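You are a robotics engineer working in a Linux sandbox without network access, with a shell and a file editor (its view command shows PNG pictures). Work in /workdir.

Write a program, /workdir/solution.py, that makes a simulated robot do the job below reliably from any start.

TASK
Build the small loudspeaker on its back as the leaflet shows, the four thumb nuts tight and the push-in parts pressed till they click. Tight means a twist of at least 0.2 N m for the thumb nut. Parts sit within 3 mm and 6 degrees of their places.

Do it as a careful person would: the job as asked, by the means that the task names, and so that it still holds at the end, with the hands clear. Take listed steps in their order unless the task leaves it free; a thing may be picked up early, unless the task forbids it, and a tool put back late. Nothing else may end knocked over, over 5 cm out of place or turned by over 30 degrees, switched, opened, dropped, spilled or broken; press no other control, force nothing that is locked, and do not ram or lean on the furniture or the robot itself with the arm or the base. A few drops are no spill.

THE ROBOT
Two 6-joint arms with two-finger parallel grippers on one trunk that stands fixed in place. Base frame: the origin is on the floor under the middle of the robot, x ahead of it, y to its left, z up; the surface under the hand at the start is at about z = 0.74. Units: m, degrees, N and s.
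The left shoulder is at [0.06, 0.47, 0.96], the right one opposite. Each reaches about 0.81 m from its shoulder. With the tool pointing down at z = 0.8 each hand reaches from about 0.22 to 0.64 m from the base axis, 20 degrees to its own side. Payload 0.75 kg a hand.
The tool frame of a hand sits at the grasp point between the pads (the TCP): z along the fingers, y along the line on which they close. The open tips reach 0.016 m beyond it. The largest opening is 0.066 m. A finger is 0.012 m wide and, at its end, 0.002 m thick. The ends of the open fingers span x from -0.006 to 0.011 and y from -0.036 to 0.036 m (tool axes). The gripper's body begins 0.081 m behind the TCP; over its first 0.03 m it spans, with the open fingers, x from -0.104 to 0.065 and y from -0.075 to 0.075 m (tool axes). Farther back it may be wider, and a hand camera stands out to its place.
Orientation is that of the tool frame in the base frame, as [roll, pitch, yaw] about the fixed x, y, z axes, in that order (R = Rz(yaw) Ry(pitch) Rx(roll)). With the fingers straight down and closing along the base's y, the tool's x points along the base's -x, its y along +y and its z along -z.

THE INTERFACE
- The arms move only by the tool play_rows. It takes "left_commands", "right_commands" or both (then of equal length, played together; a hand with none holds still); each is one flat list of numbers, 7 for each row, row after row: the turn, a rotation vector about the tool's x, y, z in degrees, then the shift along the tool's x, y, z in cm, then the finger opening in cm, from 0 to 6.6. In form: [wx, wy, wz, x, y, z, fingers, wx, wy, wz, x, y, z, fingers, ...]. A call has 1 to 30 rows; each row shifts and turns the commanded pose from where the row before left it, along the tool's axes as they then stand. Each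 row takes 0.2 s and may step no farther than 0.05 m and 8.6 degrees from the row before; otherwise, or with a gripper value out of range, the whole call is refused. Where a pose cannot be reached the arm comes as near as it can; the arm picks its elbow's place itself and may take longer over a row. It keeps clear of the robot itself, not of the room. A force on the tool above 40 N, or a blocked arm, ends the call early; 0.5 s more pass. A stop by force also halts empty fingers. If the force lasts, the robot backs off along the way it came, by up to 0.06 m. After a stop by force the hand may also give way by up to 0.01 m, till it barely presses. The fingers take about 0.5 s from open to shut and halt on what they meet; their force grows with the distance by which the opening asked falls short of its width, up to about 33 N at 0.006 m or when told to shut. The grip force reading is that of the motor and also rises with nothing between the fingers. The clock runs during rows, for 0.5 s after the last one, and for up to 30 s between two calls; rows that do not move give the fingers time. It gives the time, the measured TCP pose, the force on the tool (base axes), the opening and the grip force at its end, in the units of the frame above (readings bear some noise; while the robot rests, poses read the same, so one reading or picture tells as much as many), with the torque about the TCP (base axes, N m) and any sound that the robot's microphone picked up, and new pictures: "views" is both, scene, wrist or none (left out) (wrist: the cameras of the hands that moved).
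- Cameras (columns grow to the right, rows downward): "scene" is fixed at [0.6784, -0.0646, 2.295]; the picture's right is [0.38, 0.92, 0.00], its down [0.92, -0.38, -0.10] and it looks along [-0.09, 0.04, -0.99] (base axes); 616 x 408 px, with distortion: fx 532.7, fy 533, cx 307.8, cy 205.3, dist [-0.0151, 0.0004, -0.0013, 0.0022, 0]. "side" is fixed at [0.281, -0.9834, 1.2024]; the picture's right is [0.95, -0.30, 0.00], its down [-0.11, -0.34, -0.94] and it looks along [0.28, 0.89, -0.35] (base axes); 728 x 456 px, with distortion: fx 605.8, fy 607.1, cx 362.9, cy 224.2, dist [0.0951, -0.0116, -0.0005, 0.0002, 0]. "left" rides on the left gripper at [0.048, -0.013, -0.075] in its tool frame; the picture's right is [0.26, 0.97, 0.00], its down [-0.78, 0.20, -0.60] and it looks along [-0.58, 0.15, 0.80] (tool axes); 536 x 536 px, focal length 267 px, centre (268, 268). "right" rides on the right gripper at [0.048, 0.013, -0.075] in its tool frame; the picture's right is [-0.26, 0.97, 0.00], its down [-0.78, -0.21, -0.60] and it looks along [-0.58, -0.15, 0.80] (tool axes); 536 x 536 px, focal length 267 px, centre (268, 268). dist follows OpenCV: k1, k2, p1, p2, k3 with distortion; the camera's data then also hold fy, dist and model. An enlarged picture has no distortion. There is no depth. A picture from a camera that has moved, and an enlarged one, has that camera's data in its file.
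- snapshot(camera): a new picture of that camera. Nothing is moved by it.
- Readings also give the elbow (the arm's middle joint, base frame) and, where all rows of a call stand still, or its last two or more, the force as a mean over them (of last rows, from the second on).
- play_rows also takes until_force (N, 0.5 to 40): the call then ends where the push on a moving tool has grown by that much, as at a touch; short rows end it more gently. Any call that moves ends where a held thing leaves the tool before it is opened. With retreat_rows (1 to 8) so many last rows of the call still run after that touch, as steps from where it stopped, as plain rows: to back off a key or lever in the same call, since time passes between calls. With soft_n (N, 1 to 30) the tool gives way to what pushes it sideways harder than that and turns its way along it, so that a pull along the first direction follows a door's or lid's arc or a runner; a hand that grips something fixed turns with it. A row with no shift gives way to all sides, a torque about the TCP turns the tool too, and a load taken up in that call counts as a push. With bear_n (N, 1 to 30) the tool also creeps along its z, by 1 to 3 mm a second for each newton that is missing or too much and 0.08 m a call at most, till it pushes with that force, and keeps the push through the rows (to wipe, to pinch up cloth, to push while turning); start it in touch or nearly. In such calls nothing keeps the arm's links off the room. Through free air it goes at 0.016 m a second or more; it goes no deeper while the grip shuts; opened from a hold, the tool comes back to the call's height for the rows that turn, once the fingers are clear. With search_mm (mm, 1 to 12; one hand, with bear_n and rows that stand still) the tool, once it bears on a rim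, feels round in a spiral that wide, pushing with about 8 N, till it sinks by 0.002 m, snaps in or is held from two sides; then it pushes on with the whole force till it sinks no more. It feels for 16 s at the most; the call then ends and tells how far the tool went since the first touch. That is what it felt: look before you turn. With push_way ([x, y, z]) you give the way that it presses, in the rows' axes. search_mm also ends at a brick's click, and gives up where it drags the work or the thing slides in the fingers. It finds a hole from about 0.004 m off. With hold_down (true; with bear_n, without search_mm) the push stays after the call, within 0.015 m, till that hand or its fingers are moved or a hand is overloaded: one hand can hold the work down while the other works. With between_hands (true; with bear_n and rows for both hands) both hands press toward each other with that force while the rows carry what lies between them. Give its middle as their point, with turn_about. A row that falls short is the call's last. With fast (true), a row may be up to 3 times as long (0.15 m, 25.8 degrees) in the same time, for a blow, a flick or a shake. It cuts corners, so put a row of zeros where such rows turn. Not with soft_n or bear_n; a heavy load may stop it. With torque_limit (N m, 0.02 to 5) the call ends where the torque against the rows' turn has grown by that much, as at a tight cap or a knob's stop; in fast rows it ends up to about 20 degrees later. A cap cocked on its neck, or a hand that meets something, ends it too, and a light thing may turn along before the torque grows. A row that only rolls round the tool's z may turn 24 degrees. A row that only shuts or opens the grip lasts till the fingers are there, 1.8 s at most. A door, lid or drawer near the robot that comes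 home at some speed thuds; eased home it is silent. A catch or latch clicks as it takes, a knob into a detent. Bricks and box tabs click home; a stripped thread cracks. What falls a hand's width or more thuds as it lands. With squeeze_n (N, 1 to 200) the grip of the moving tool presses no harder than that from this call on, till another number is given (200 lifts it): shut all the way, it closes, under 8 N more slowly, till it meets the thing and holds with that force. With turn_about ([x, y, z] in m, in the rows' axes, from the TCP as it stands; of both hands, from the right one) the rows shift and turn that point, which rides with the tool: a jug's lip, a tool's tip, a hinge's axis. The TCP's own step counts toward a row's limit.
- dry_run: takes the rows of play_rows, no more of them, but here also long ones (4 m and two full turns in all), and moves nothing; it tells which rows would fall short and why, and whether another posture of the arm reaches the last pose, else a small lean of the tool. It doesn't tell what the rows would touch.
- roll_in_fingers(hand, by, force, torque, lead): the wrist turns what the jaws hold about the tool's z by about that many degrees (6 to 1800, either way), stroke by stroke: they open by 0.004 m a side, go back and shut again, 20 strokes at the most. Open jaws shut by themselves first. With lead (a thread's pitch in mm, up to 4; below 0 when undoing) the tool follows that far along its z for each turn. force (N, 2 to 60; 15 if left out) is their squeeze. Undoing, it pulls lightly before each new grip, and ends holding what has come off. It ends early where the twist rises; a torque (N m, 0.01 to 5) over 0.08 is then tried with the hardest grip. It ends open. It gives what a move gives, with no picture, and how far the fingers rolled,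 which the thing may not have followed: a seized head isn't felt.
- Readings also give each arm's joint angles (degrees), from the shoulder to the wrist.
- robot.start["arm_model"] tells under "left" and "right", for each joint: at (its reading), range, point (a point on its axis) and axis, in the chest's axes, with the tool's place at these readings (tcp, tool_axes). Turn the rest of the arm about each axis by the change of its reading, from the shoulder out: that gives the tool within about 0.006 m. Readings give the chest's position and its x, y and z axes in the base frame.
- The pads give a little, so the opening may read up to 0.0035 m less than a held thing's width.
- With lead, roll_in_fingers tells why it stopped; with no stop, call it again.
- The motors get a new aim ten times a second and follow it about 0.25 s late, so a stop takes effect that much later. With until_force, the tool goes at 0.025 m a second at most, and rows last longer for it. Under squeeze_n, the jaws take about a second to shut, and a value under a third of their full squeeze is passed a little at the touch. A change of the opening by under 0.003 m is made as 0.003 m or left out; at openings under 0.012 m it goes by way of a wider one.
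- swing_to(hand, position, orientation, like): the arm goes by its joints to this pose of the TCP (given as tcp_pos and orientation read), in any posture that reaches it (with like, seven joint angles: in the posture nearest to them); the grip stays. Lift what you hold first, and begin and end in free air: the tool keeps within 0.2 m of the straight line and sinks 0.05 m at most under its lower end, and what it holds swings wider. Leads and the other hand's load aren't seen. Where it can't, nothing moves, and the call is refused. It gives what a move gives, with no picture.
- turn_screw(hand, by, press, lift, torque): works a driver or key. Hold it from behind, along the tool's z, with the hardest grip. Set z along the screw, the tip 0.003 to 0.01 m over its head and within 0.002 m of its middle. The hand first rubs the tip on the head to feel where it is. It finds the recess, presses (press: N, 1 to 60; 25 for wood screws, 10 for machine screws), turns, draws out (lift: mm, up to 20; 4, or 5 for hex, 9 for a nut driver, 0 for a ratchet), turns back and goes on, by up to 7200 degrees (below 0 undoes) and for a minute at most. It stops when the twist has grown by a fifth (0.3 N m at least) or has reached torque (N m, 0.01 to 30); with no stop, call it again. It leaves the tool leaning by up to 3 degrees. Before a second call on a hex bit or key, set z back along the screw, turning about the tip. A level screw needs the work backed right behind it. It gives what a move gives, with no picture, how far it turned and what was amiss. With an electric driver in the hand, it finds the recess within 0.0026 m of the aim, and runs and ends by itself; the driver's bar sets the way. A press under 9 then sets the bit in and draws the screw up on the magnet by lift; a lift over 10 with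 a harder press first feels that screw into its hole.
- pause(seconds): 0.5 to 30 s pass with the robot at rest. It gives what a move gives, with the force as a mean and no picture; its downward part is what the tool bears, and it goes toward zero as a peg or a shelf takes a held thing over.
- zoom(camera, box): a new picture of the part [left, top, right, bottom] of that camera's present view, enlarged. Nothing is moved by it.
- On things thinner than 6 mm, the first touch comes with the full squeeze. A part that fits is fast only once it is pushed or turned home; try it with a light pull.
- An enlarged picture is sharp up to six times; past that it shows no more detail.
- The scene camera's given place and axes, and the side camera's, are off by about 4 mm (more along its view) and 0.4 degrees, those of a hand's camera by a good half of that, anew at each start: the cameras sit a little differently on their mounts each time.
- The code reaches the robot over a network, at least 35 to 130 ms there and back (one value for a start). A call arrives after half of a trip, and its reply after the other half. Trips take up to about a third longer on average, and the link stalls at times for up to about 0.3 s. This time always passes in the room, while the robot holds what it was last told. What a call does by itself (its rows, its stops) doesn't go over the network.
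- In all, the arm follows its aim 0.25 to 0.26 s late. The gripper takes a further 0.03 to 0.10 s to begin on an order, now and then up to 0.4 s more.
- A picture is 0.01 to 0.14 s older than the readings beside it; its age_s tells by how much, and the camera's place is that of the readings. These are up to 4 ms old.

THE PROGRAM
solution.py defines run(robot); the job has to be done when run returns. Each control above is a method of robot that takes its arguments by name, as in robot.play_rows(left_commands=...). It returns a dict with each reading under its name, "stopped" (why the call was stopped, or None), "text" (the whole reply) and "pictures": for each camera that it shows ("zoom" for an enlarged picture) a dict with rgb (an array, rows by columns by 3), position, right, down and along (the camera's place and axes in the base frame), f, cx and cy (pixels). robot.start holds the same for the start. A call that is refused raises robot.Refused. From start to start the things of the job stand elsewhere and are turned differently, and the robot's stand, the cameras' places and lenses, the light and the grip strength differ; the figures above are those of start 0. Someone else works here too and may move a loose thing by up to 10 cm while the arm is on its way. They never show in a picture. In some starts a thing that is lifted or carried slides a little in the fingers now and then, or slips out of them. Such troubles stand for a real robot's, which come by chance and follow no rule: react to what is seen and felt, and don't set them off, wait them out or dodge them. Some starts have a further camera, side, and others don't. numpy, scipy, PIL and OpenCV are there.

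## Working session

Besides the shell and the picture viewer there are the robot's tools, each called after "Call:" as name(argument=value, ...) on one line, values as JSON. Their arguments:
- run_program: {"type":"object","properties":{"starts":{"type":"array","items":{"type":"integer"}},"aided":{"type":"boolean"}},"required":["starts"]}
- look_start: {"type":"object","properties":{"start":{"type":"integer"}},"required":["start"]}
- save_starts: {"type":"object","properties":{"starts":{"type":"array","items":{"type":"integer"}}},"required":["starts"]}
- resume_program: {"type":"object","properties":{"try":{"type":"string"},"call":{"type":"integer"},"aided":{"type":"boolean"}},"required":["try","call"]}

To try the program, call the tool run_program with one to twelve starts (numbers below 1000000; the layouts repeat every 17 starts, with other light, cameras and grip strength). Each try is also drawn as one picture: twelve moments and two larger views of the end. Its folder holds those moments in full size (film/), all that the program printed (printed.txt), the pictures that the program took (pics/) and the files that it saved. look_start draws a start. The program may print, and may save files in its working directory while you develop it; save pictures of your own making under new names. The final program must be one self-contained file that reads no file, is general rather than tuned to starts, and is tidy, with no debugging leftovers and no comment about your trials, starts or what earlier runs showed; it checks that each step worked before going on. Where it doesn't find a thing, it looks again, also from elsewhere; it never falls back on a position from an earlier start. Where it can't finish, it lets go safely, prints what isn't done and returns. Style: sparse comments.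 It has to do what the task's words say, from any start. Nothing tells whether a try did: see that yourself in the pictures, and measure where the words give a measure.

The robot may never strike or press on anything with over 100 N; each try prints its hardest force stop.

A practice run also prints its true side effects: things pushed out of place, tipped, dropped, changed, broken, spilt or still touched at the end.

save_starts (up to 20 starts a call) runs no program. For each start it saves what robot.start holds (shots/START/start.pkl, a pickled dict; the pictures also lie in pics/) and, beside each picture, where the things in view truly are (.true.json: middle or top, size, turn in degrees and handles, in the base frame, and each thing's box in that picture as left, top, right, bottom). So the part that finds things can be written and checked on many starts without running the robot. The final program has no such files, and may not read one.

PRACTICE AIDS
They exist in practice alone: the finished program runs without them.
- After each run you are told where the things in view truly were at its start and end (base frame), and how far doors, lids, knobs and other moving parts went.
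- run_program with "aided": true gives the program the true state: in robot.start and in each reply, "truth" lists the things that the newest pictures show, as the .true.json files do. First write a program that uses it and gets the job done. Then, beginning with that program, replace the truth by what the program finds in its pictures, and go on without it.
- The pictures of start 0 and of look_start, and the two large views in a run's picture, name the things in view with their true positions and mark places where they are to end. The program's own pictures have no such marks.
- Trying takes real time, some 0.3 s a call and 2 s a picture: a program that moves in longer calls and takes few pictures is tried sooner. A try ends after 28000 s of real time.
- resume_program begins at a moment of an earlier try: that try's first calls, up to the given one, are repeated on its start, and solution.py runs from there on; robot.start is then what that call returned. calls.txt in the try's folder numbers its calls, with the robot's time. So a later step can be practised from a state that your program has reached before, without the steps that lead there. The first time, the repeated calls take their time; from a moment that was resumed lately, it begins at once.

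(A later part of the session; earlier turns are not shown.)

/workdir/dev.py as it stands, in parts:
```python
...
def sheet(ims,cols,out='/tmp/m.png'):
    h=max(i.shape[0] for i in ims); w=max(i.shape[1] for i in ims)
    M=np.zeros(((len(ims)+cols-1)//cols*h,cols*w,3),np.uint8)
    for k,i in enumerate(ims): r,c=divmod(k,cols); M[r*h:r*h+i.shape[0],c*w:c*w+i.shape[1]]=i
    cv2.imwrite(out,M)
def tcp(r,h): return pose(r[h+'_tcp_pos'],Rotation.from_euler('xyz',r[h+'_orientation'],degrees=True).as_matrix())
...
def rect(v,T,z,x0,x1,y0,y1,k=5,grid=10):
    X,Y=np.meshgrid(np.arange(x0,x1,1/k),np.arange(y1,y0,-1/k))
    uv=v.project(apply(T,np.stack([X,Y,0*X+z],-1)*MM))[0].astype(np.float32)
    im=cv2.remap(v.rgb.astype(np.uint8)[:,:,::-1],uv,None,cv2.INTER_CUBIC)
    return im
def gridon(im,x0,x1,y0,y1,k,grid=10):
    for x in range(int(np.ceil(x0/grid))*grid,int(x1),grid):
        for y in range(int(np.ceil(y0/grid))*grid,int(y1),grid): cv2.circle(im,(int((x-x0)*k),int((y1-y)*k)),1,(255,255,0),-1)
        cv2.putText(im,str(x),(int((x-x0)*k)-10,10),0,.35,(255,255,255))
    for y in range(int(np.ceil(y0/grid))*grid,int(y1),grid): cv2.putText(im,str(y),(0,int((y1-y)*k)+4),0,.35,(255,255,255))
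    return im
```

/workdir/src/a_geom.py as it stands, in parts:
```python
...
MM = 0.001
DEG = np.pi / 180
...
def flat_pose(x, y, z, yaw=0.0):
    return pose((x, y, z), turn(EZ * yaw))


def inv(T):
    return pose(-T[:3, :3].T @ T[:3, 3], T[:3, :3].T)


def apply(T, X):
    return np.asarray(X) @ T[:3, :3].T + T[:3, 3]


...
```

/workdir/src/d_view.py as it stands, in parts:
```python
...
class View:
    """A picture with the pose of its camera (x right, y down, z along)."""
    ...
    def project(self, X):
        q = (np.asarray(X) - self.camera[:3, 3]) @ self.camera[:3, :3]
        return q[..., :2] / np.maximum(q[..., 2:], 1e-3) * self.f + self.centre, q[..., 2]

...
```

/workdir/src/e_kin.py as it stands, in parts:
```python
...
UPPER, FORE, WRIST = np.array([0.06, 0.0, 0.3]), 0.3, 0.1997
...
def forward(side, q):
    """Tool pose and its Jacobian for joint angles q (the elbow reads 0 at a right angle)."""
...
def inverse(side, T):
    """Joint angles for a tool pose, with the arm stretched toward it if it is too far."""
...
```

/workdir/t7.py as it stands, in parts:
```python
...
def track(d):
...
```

View /tmp/m.png

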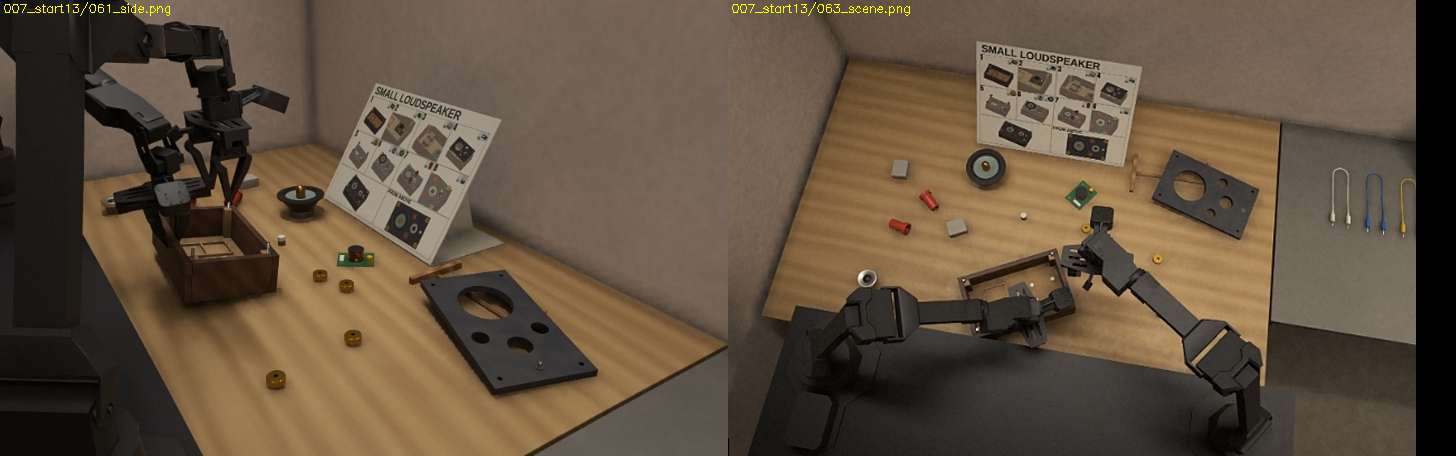

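```bash
cd /workdir; cat >> t7.py <<'EOF'
print('---')
E=[];Tq=[];G=[];M=[]
for d in['runs/007_start13']:
  for h,C,r,dq in track(d):
    q=inverse(h,tcp(r,h)); T,J=forward(h,q); w=-WRIST*T[:3,2]
    Jw=J[:3]+np.cross(J[3:].T,w).T
    E.append((inverse(h,C)-q)/DEG); Tq.append(Jw.T@r[h+'_ft_force']); G.append(J[2]); M.append(J[3:].T@r[h+'_ft_torque'])
E,Tq,G,M=map(np.array,(E,Tq,G,M))
for j in range(6):
    n=slice(1,46); y=(Tq if j<3 else M)[n,j]
    A=np.c_[E[n,j],np.ones(45)]; x=np.linalg.lstsq(A,y,rcond=None)[0]
    print(j,'Nm/deg, const',x,'res',(y-A@x).std().round(2),'range',y.min().round(2),y.max().round(2))
for k in range(46,len(E)): print(E[k],Tq[k,:3],M[k,3:],G[k])
EOF
python3 t7.py 2>/dev/null | sed -n '/---/,$p'
cat >> dev.py <<'EOF'
def scene_view(p):
    if 'dist' in p:
        K=np.array([[p['f'],0,p['cx']-.5],[0,p['fy'],p['cy']-.5],[0,0,1]]); K2=K.copy(); K2[1,1]=p['f']
        p=dict(p,rgb=cv2.undistort(p['rgb'],K,np.array(p['dist'],float),None,K2))
    return View(p)
EOF
cat > t8.py <<'EOF'
exec(open('dev.py').read())
ims=[]
for s in(0,4,9,13,15,3):
    st=pickle.load(open(f'shots/{s}/start.pkl','rb')); v=scene_view(st['pictures']['scene'])
    ims.append(gridon(rect(v,flat_pose(0,0,0),740,50,1000,-750,850,.6),50,1000,-750,850,.6,50)[:,:540])
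sheet(ims[:4],4)
EOF
python3 t8.py
```

```text
---
0 Nm/deg, const [-1.43 -0.14] res 0.29 range -0.71 0.63
1 Nm/deg, const [-1.75 -0.5 ] res 0.5 range -1.87 3.3
2 Nm/deg, const [-1.31  0.33] res 0.8 range -1.46 1.76
3 Nm/deg, const [-0.19  0.02] res 0.05 range -0.11 0.12
4 Nm/deg, const [-0.16 -0.02] res 0.21 range -0.32 0.34
5 Nm/deg, const [-0.1  -0.03] res 0.03 range -0.07 0.06
[-0.28 -1.16 -0.06  0.24 -0.17  0.03] [ 0.16  2.78 -1.21] [0.1  0.25 0.02] [-0.   -0.47 -0.27 -0.    0.   -0.  ]
[-0.15  0.7   0.69  0.3  -0.7  -0.21] [ 0.04 -1.81 -1.65] [0.07 0.28 0.03] [-0.   -0.48 -0.25 -0.   -0.    0.  ]
[ 0.07  0.63  0.5  -0.   -0.27  0.78] [ 0.29 -2.01  0.15] [-0.32 -0.18 -0.14] [-0.   -0.48 -0.25  0.   -0.    0.  ]
[ 0.15 -0.95  0.09  0.03 -0.14  0.64] [0.19 3.08 1.61] [-0.09 -0.15 -0.01] [-0.   -0.47 -0.25 -0.    0.   -0.  ]
[ 0.16 -2.43 -0.31  0.37 -0.07  0.2 ] [0.08 6.41 3.5 ] [-0.38 -0.18  0.01] [-0.   -0.46 -0.24 -0.    0.01 -0.  ]
[ 0.15 -3.15 -0.55  0.36  0.03  0.23] [0.03 7.54 3.9 ] [-0.33 -0.07  0.06] [-0.   -0.46 -0.24 -0.    0.01 -0.  ]
[ 0.15 -3.12 -0.76  0.47  0.    0.2 ] [0.23 8.24 4.32] [-0.48 -0.04  0.03] [-0.   -0.46 -0.25 -0.    0.01 -0.  ]
[ 0.08  0.21  0.52  0.48 -1.02  0.32] [-0.37 -6.54 -3.26] [-0.29  0.56 -0.12] [-0.   -0.47 -0.25 -0.    0.   -0.  ]
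[-0.8   0.11  0.56 -0.5  -0.03 -3.21] [ 2.26 -1.75 -3.56] [0.13 0.43 0.64] [-0.   -0.46 -0.25  0.   -0.    0.  ]
[-0.17  0.13  0.36 -0.52  0.03 -0.07] [ 0.16  0.05 -0.76] [ 0.03 -0.28  0.03] [-0.   -0.46 -0.25  0.   -0.    0.  ]
[-0.05 -1.68 -0.41 -0.46  0.35 -0.09] [0.29 2.95 1.91] [ 0.06 -0.23  0.04] [-0.   -0.45 -0.27  0.    0.01 -0.  ]
```

View /tmp/m.png

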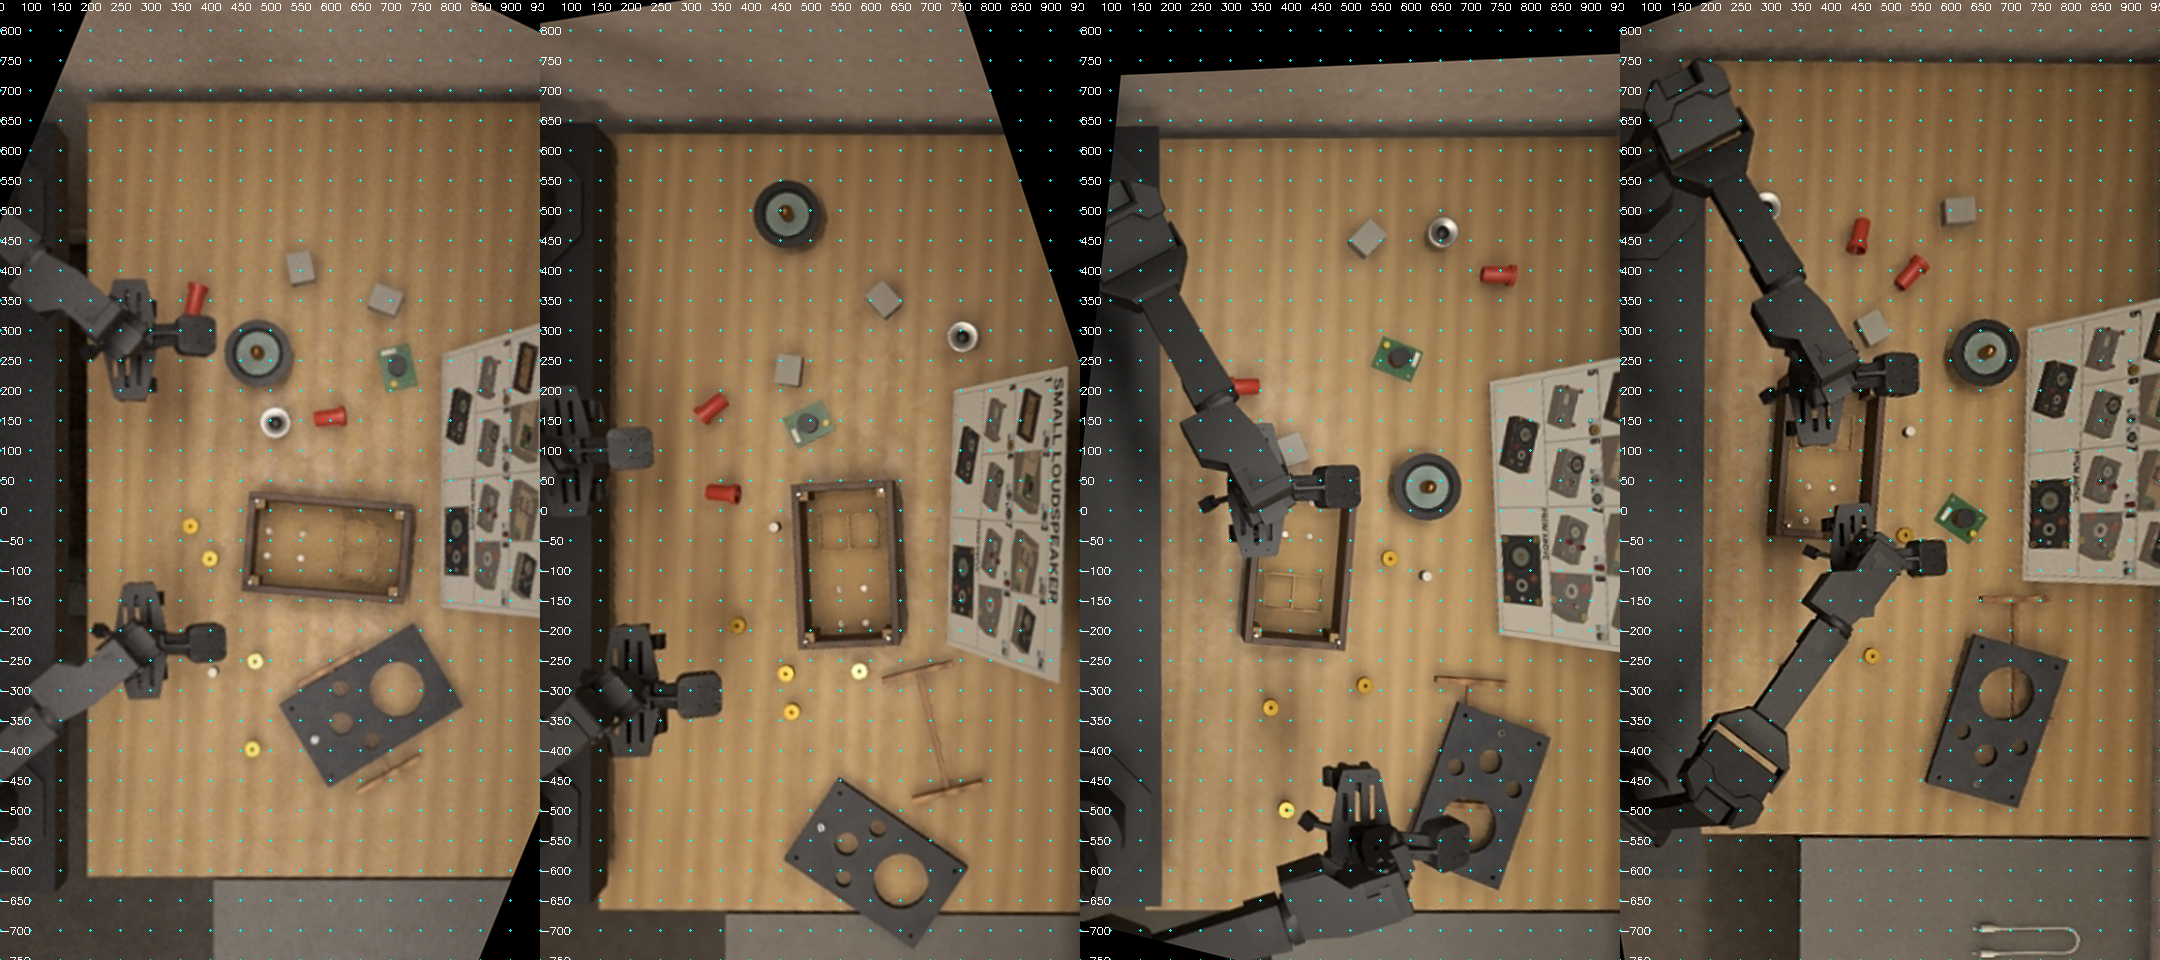

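```bash
cd /workdir
python3 - <<'EOF'
exec(open('dev.py').read())
ims=[]
for s in range(6):
    st=pickle.load(open(f'shots/{s}/start.pkl','rb')); p=st['pictures']['left']; v=View(p); H=tcp(st,'left')
    print((inv(H)@v.camera)[:3,3]*1000, st['left_finger_gap'])
    im=(255*(p['rgb'][:,:,::-1]/255.)**.5).astype(np.uint8)[140:330,90:450]; im=cv2.resize(im,None,fx=1.8,fy=1.8,interpolation=cv2.INTER_CUBIC)
    for sg in(-1,1):
        for x in(-4,8):
            u=v.project(apply(H,np.array([x,33*sg,16])*MM))[0]; cv2.circle(im,tuple(((u-[90,140])*1.8).astype(int).tolist()),2,(0,255,0),-1)
    ims.append(im)
sheet(ims,3)
L=pickle.load(open('runs/006_start14/log.pkl','rb'))
print({str(t) for l in L for t in l[2].get('truth',[]) if t['name']=='leaflet'})
EOF
```

```text
[ 48.47 -12.23 -75.31] 0.066
[ 48.44 -12.   -75.31] 0.0659
[ 47.8  -13.56 -75.36] 0.0661
[ 46.74 -12.35 -75.48] 0.0659
[ 48.4  -12.29 -75.5 ] 0.066
[ 48.23 -12.71 -75.5 ] 0.066
{"{'name': 'leaflet', 'centre': [0.818, -0.009, 0.873], 'size': [0.42, 0.193, 0.265], 'yaw': -94.0, 'tilt': 0, 'foot_top_z': [0.74, 1.005]}"}
```

View /tmp/m.png

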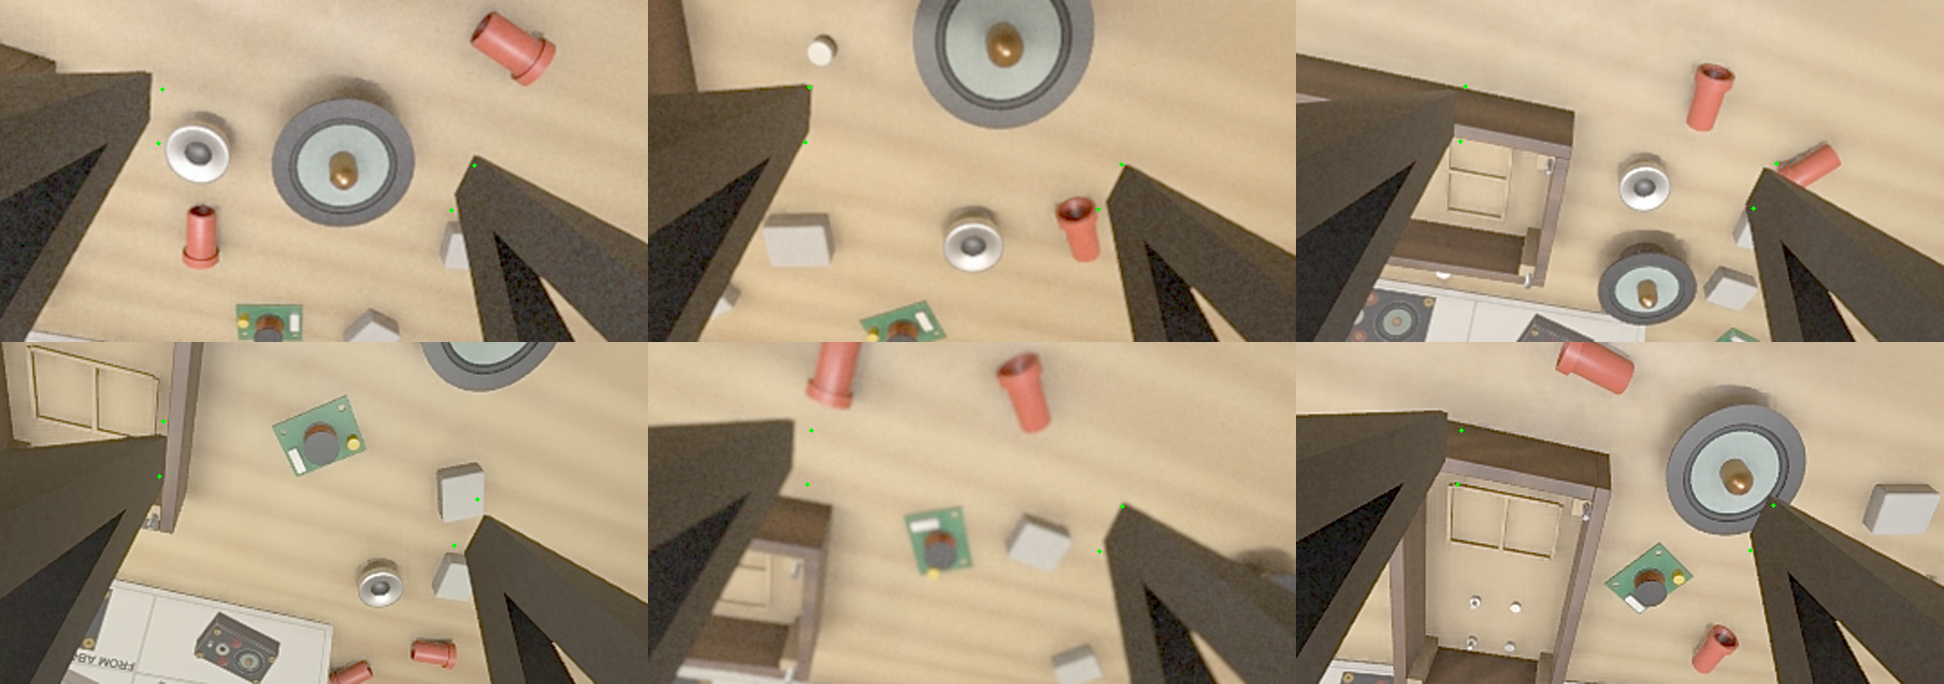

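```bash
cd /workdir && ls && wc -l src/* dev.py dev_models.py lib0.py
```

```text
dev.py
dev_models.py
lib0.py
mont.py
pics
runs
shots
solution.py
src
start0
t1.py
t2.py
t3.py
t4.py
t5.py
t6.py
t7.py
t8.py
   97 src/a_geom.py
  100 src/b_shape.py
   51 src/c_parts.py
  141 src/d_view.py
   33 src/e_kin.py
   89 dev.py
   46 dev_models.py
   53 lib0.py
  610 total
```

```bash
cd /workdir && cat src/a_geom.py src/b_shape.py src/c_parts.py
```

```text
"""Builds the small loudspeaker: board, damping blocks, baffle, thumb nuts, drivers, vents, knob."""
import itertools

import cv2
import numpy as np
from scipy.spatial import ConvexHull
from scipy.spatial.transform import Rotation

MM = 0.001
DEG = np.pi / 180
TABLE = 0.74
EX, EY, EZ = np.eye(3)
DOWN = np.diag([-1.0, 1.0, -1.0])
HANDS = ("left", "right")


class Trouble(Exception):
    """A step did not work out."""


# ---------------------------------------------------------------- geometry

def norm(v):
    return float(np.linalg.norm(v))


def unit(v):
    return v / (np.linalg.norm(v, axis=-1, keepdims=True) + 1e-12)


def wrap(a, period=2 * np.pi):
    return (a + period / 2) % period - period / 2


def turn(v):
    return cv2.Rodrigues(np.asarray(v, float))[0]


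def turn_of(R):
    return Rotation.from_matrix(R).as_rotvec()


def pose(p=(0, 0, 0), R=np.eye(3)):
    T = np.eye(4)
    T[:3, :3], T[:3, 3] = R, p
    return T


def flat_pose(x, y, z, yaw=0.0):
    return pose((x, y, z), turn(EZ * yaw))


def inv(T):
    return pose(-T[:3, :3].T @ T[:3, 3], T[:3, :3].T)


def apply(T, X):
    return np.asarray(X) @ T[:3, :3].T + T[:3, 3]


def nudged(T, x):
    """T shifted by x[:3] and turned about its own origin by x[3:], both along the outer axes."""
    return pose(T[:3, 3] + x[:3], turn(x[3:]) @ T[:3, :3])


def shifted(T, d):
    return pose(T[:3, 3] + d, T[:3, :3])


def offset(T, base):
    return np.r_[T[:3, 3] - base[:3, 3], turn_of(T[:3, :3] @ base[:3, :3].T)]


def bearing(v):
    return float(np.arctan2(v[1], v[0]))


def level(angle):
    return np.array([np.cos(angle), np.sin(angle), 0.0])


def angle_between(a, b):
    return float(np.arccos(np.clip(unit(a) @ unit(b), -1, 1)))


def turn_onto(a, b):
    return turn(unit(np.cross(a, b)) * angle_between(a, b))


def skew(v):
    return np.array([[0, -v[2], v[1]], [v[2], 0, -v[0]], [-v[1], v[0], 0]])


def spread(*sigmas):
    """Covariance of a pose from three sigmas in mm and three in degrees."""
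    return np.diag(np.square(np.array(sigmas) * [MM, MM, MM, DEG, DEG, DEG]))


# ---------------------------------------------------------------- shapes

class Shape:
    """Boxes (with holes along z) and bodies turned about z, given in mm."""

    def __init__(self):
        self.boxes, self.holes, self.cones, self.lines, self.rings = [], [], [], [], []

    def box(self, centre, size, z, colour, holes=()):
        lo = np.r_[np.subtract(centre, np.divide(size, 2)), z[0]] * MM
        hi = np.r_[np.add(centre, np.divide(size, 2)), z[1]] * MM
        self.boxes.append(np.r_[lo, hi, colour])
        for a, b in itertools.combinations(itertools.product((0, 1), repeat=3), 2):
            if np.abs(np.subtract(a, b)).sum() == 1:
                self.lines.append(np.r_[np.where(a, hi, lo), np.where(b, hi, lo)])
        for x, y, r in holes:
            self.holes.append((len(self.boxes) - 1, x * MM, y * MM, r * MM))
            self.rings += [np.array([x, y, h, r]) * MM for h in z]
        return self

    def lathe(self, centre, *profile):
        """profile: (radius, height, colour of the stretch that follows), from the foot up and inward."""
        for (r0, z0, colour), (r1, z1, _) in zip(profile, profile[1:]):
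            z1 = z1 + 0.02 * (z0 == z1)
            self.cones.append(np.r_[np.array([*centre, r0, z0, r1, z1]) * MM, colour])
        self.rings += [np.array([*centre, z, r]) * MM for r, z, _ in profile if r > 0]
        return self

    def cast(self, eye, rays):
        """Depth, colour and normal of the first surface along each ray."""
        n = np.arange(len(rays))
        depth, colour, normal = np.full(len(n), np.inf), np.zeros((len(n), 3)), np.zeros((len(n), 3))
        rays = np.where(np.abs(rays) < 1e-9, 1e-9, rays)
        if self.boxes:
            B = np.array(self.boxes)
            a, b = (B[:, :3] - eye) / rays[:, None], (B[:, 3:6] - eye) / rays[:, None]
            near = np.minimum(a, b)
            enter, leave, face = near.max(2), np.maximum(a, b).min(2), near.argmax(2)
            for k, x, y, r in self.holes:
                o, d = eye[:2] - (x, y), rays[:, :2]
                qa, qb = (d * d).sum(1), d @ o
                root = np.sqrt(np.maximum(qb * qb - qa * (o @ o - r * r), 0))
                inside = ((-qb - root) / qa < enter[:, k]) & (enter[:, k] < (-qb + root) / qa)
                enter[inside, k], face[inside, k] = ((-qb + root) / qa)[inside], 0
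            enter[(enter > leave) | (enter < 0)] = np.inf
            k = enter.argmin(1)
            depth, colour, normal = enter[n, k], B[k, 6:], -np.eye(3)[face[n, k]] * np.sign(rays)
        if self.cones:
            C = np.array(self.cones)
            slope = (C[:, 4] - C[:, 2]) / (C[:, 5] - C[:, 3])
            o, r, dr = eye[:2] - C[:, :2], C[:, 2] + slope * (eye[2] - C[:, 3]), rays[:, 2:] * slope
            qa, qb = (rays[:, :2] ** 2).sum(1)[:, None] - dr * dr, rays[:, :2] @ o.T - r * dr
            disc = qb * qb - qa * ((o * o).sum(1) - r * r)
            t = (np.array([-1, 1])[:, None, None] * np.sqrt(np.abs(disc)) - qb) / qa
            along = (eye[2] + t * rays[:, 2:] - C[:, 3]) / (C[:, 5] - C[:, 3])
            t = np.where((disc > 0) & (along >= 0) & (along <= 1) & (t > 0), t, np.inf).min(0)
            k = t.argmin(1)
            hit = t[n, k] < depth
            k, t = k[hit], t[n, k][hit]
            out = unit(np.c_[unit(o[k] + t[:, None] * rays[hit, :2]), -slope[k]])
            depth[hit], colour[hit] = t, C[k, 6:]
            normal[hit] = -out * np.sign((out * rays[hit]).sum(1))[:, None]
        return depth, colour, normal

    def outline(self, eye, pitch):
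        """Points and tangents on all edges and silhouettes; pitch(points) gives their spacing."""
        lines = list(self.lines)
        for x, y, r0, z0, r1, z1, *_ in self.cones:
            to = eye[:2] - (x, y)
            cos = (r0 + (r1 - r0) / (z1 - z0) * (eye[2] - z0)) / (norm(to) + 1e-9)
            for side in (-1, 1) if abs(cos) < 1 else ():
                d = level(bearing(to) + side * np.arccos(cos))
                lines.append(np.r_[(x, y, z0) + r0 * d, (x, y, z1) + r1 * d])
        points, tangents = [], []
        for line in lines:
            a, b = line[:3], line[3:]
            n = int(norm(b - a) / pitch((a + b) / 2))
            points.append(a + (np.arange(n)[:, None] + 0.5) / max(n, 1) * (b - a))
            tangents.append(np.tile(unit(b - a), (n, 1)))
        for ring in self.rings:
            a = np.linspace(0, 2 * np.pi, max(8, int(2 * np.pi * ring[3] / pitch(ring[:3]))), endpoint=False)
            points.append(ring[:3] + ring[3] * np.c_[np.cos(a), np.sin(a), 0 * a])
            tangents.append(np.c_[-np.sin(a), np.cos(a), 0 * a])
        return np.vstack(points), np.vstack(tangents)


class Hull:
    """A convex body that only hides things."""

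    def __init__(self, points):
        self.points = np.asarray(points, float)
        self.planes = np.unique(ConvexHull(self.points).equations.round(7), axis=0)

    def cast(self, eye, rays):
        speed = rays @ self.planes[:, :3].T
        t = -(self.planes[:, :3] @ eye + self.planes[:, 3]) / np.where(np.abs(speed) < 1e-9, 1e-9, speed)
        enter, leave = np.where(speed < 0, t, -np.inf).max(1), np.where(speed < 0, np.inf, t).min(1)
        return np.where((enter < leave) & (enter > 0), enter, np.inf), np.tile(DARK, (len(rays), 1)), 0 * rays


WOOD, PLY, WALNUT, SLATE = (185, 140, 85), (175, 132, 80), (85, 58, 48), (72, 70, 75)
STEEL, BRASS, COPPER, RED = (215, 210, 200), (205, 145, 25), (150, 70, 25), (185, 52, 38)
GREEN, YELLOW, WHITE, FOAM = (55, 110, 62), (220, 170, 45), (225, 208, 185), (165, 150, 132)
BLACK, DARK, CONE, ALLOY = (55, 51, 49), (22, 20, 17), (138, 143, 124), (190, 182, 170)
CORNERS = list(itertools.product((-1, 1), repeat=2))
STUDS = [(114 * i, 64 * j) for i, j in CORNERS]
RIM, FACE = 72, 84


def cabinet_shape():
    s = Shape().box((0, 0), (237, 137), (0, 10.3), PLY)
    for k in (-1, 1):
        s.box((0, 74.2 * k), (260, 11.6), (0, RIM), WALNUT).box((124.2 * k, 0), (11.6, 136.8), (0, RIM), WALNUT)
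        s.box((28.5 * k - 50, 0), (3.5, 98.5), (10.3, 15.8), PLY)
    for k in (-1, 0, 1):
        s.box((-50, 47.5 * k), (53.5, 3.5), (10.3, 15.8), PLY)
    for i, j in CORNERS:
        s.box((111.4 * i, 61.4 * j), (14, 14), (10.3, 71.6), PLY)
        s.lathe((114 * i, 64 * j), (2.4, 71.6, STEEL), (2.4, 90, STEEL), (0, 91, None))
        s.lathe((72 + 28 * i, 19.3 * j), (4.5, 10.3, WHITE), (4.5, 17, WHITE), (0, 17, None))
        if j < 0:
            s.lathe((72 + 28 * i, -19.3), (2.2, 17, WHITE), (2.2, 24.4, WHITE), (0, 24.4, None))
    return s


SHAPES = {
    "cabinet": cabinet_shape(),
    "baffle": Shape()
    .box((0, 0), (260, 160), (0, 12), SLATE,
         [(x, y, 3.6) for x, y in STUDS] + [(-50, 0, 45.1), (58, 0, 18.7), (30, 50, 13.5), (30, -50, 13.5)])
    .lathe((108, 0), (4.8, 12, STEEL), (4.8, 14.2, STEEL), (2.4, 14.2, STEEL), (2.4, 24, STEEL), (0, 24, None)),
    "board": Shape()
    .box((0, 0), (72, 55), (0, 2.5), GREEN, [(28, -19, 3), (-28, -19, 3)])
    .box((27, 9), (7.9, 24), (2.5, 9.4), WHITE)
    .lathe((-27, 12), (5.4, 2.5, YELLOW), (5.4, 14.3, YELLOW), (0, 14.3, None))
    .lathe((0, 0), (16, 2.5, BLACK), (16, 4.7, BLACK), (14.7, 4.7, COPPER), (14.7, 23, BLACK), (16, 23, BLACK),
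           (16, 25, BLACK), (0, 25, None)),
    "block": Shape().box((0, 0), (49.4, 40.4), (0, 23.7), FOAM),
    "nut": Shape().lathe((0, 0), (9, 0, BLACK), (9, 4.5, BLACK), (13.4, 4.5, BRASS), (13.4, 14, BRASS),
                         (3.3, 14, BLACK), (3.3, 0, None)),
    "woofer": Shape().lathe((0, 0), (30, 0, BLACK), (30, 14, BLACK), (44, 44.5, BLACK), (54, 44.5, BLACK),
                            (54, 48.5, BLACK), (41, 48.5, DARK), (34.1, 46.3, CONE), (10.8, 40, COPPER),
                            (10.8, 61, COPPER), (7, 68, COPPER), (0, 71, None)),
    "tweeter": Shape().lathe((0, 0), (18.2, 0, (150, 120, 80)), (18.2, 21.5, BLACK), (25, 21.5, (200, 160, 110)),
                             (25, 30.6, ALLOY), (22, 32.2, ALLOY), (11, 27.6, BLACK), (0, 29.5, None)),
    "vent": Shape().lathe((0, 0), (10, 0, RED), (11.9, 0, RED), (13.1, 1.8, RED), (13.1, 42.3, RED), (17, 42.3, RED),
                          (17, 51.4, RED), (13.9, 51.4, (90, 20, 12)), (10, 0, None)),
    "knob": Shape().lathe((0, 0), (8.6, 0, (95, 78, 60)), (7.9, 10.9, WHITE), (7.6, 19, WHITE), (0, 19, None)),
}
```

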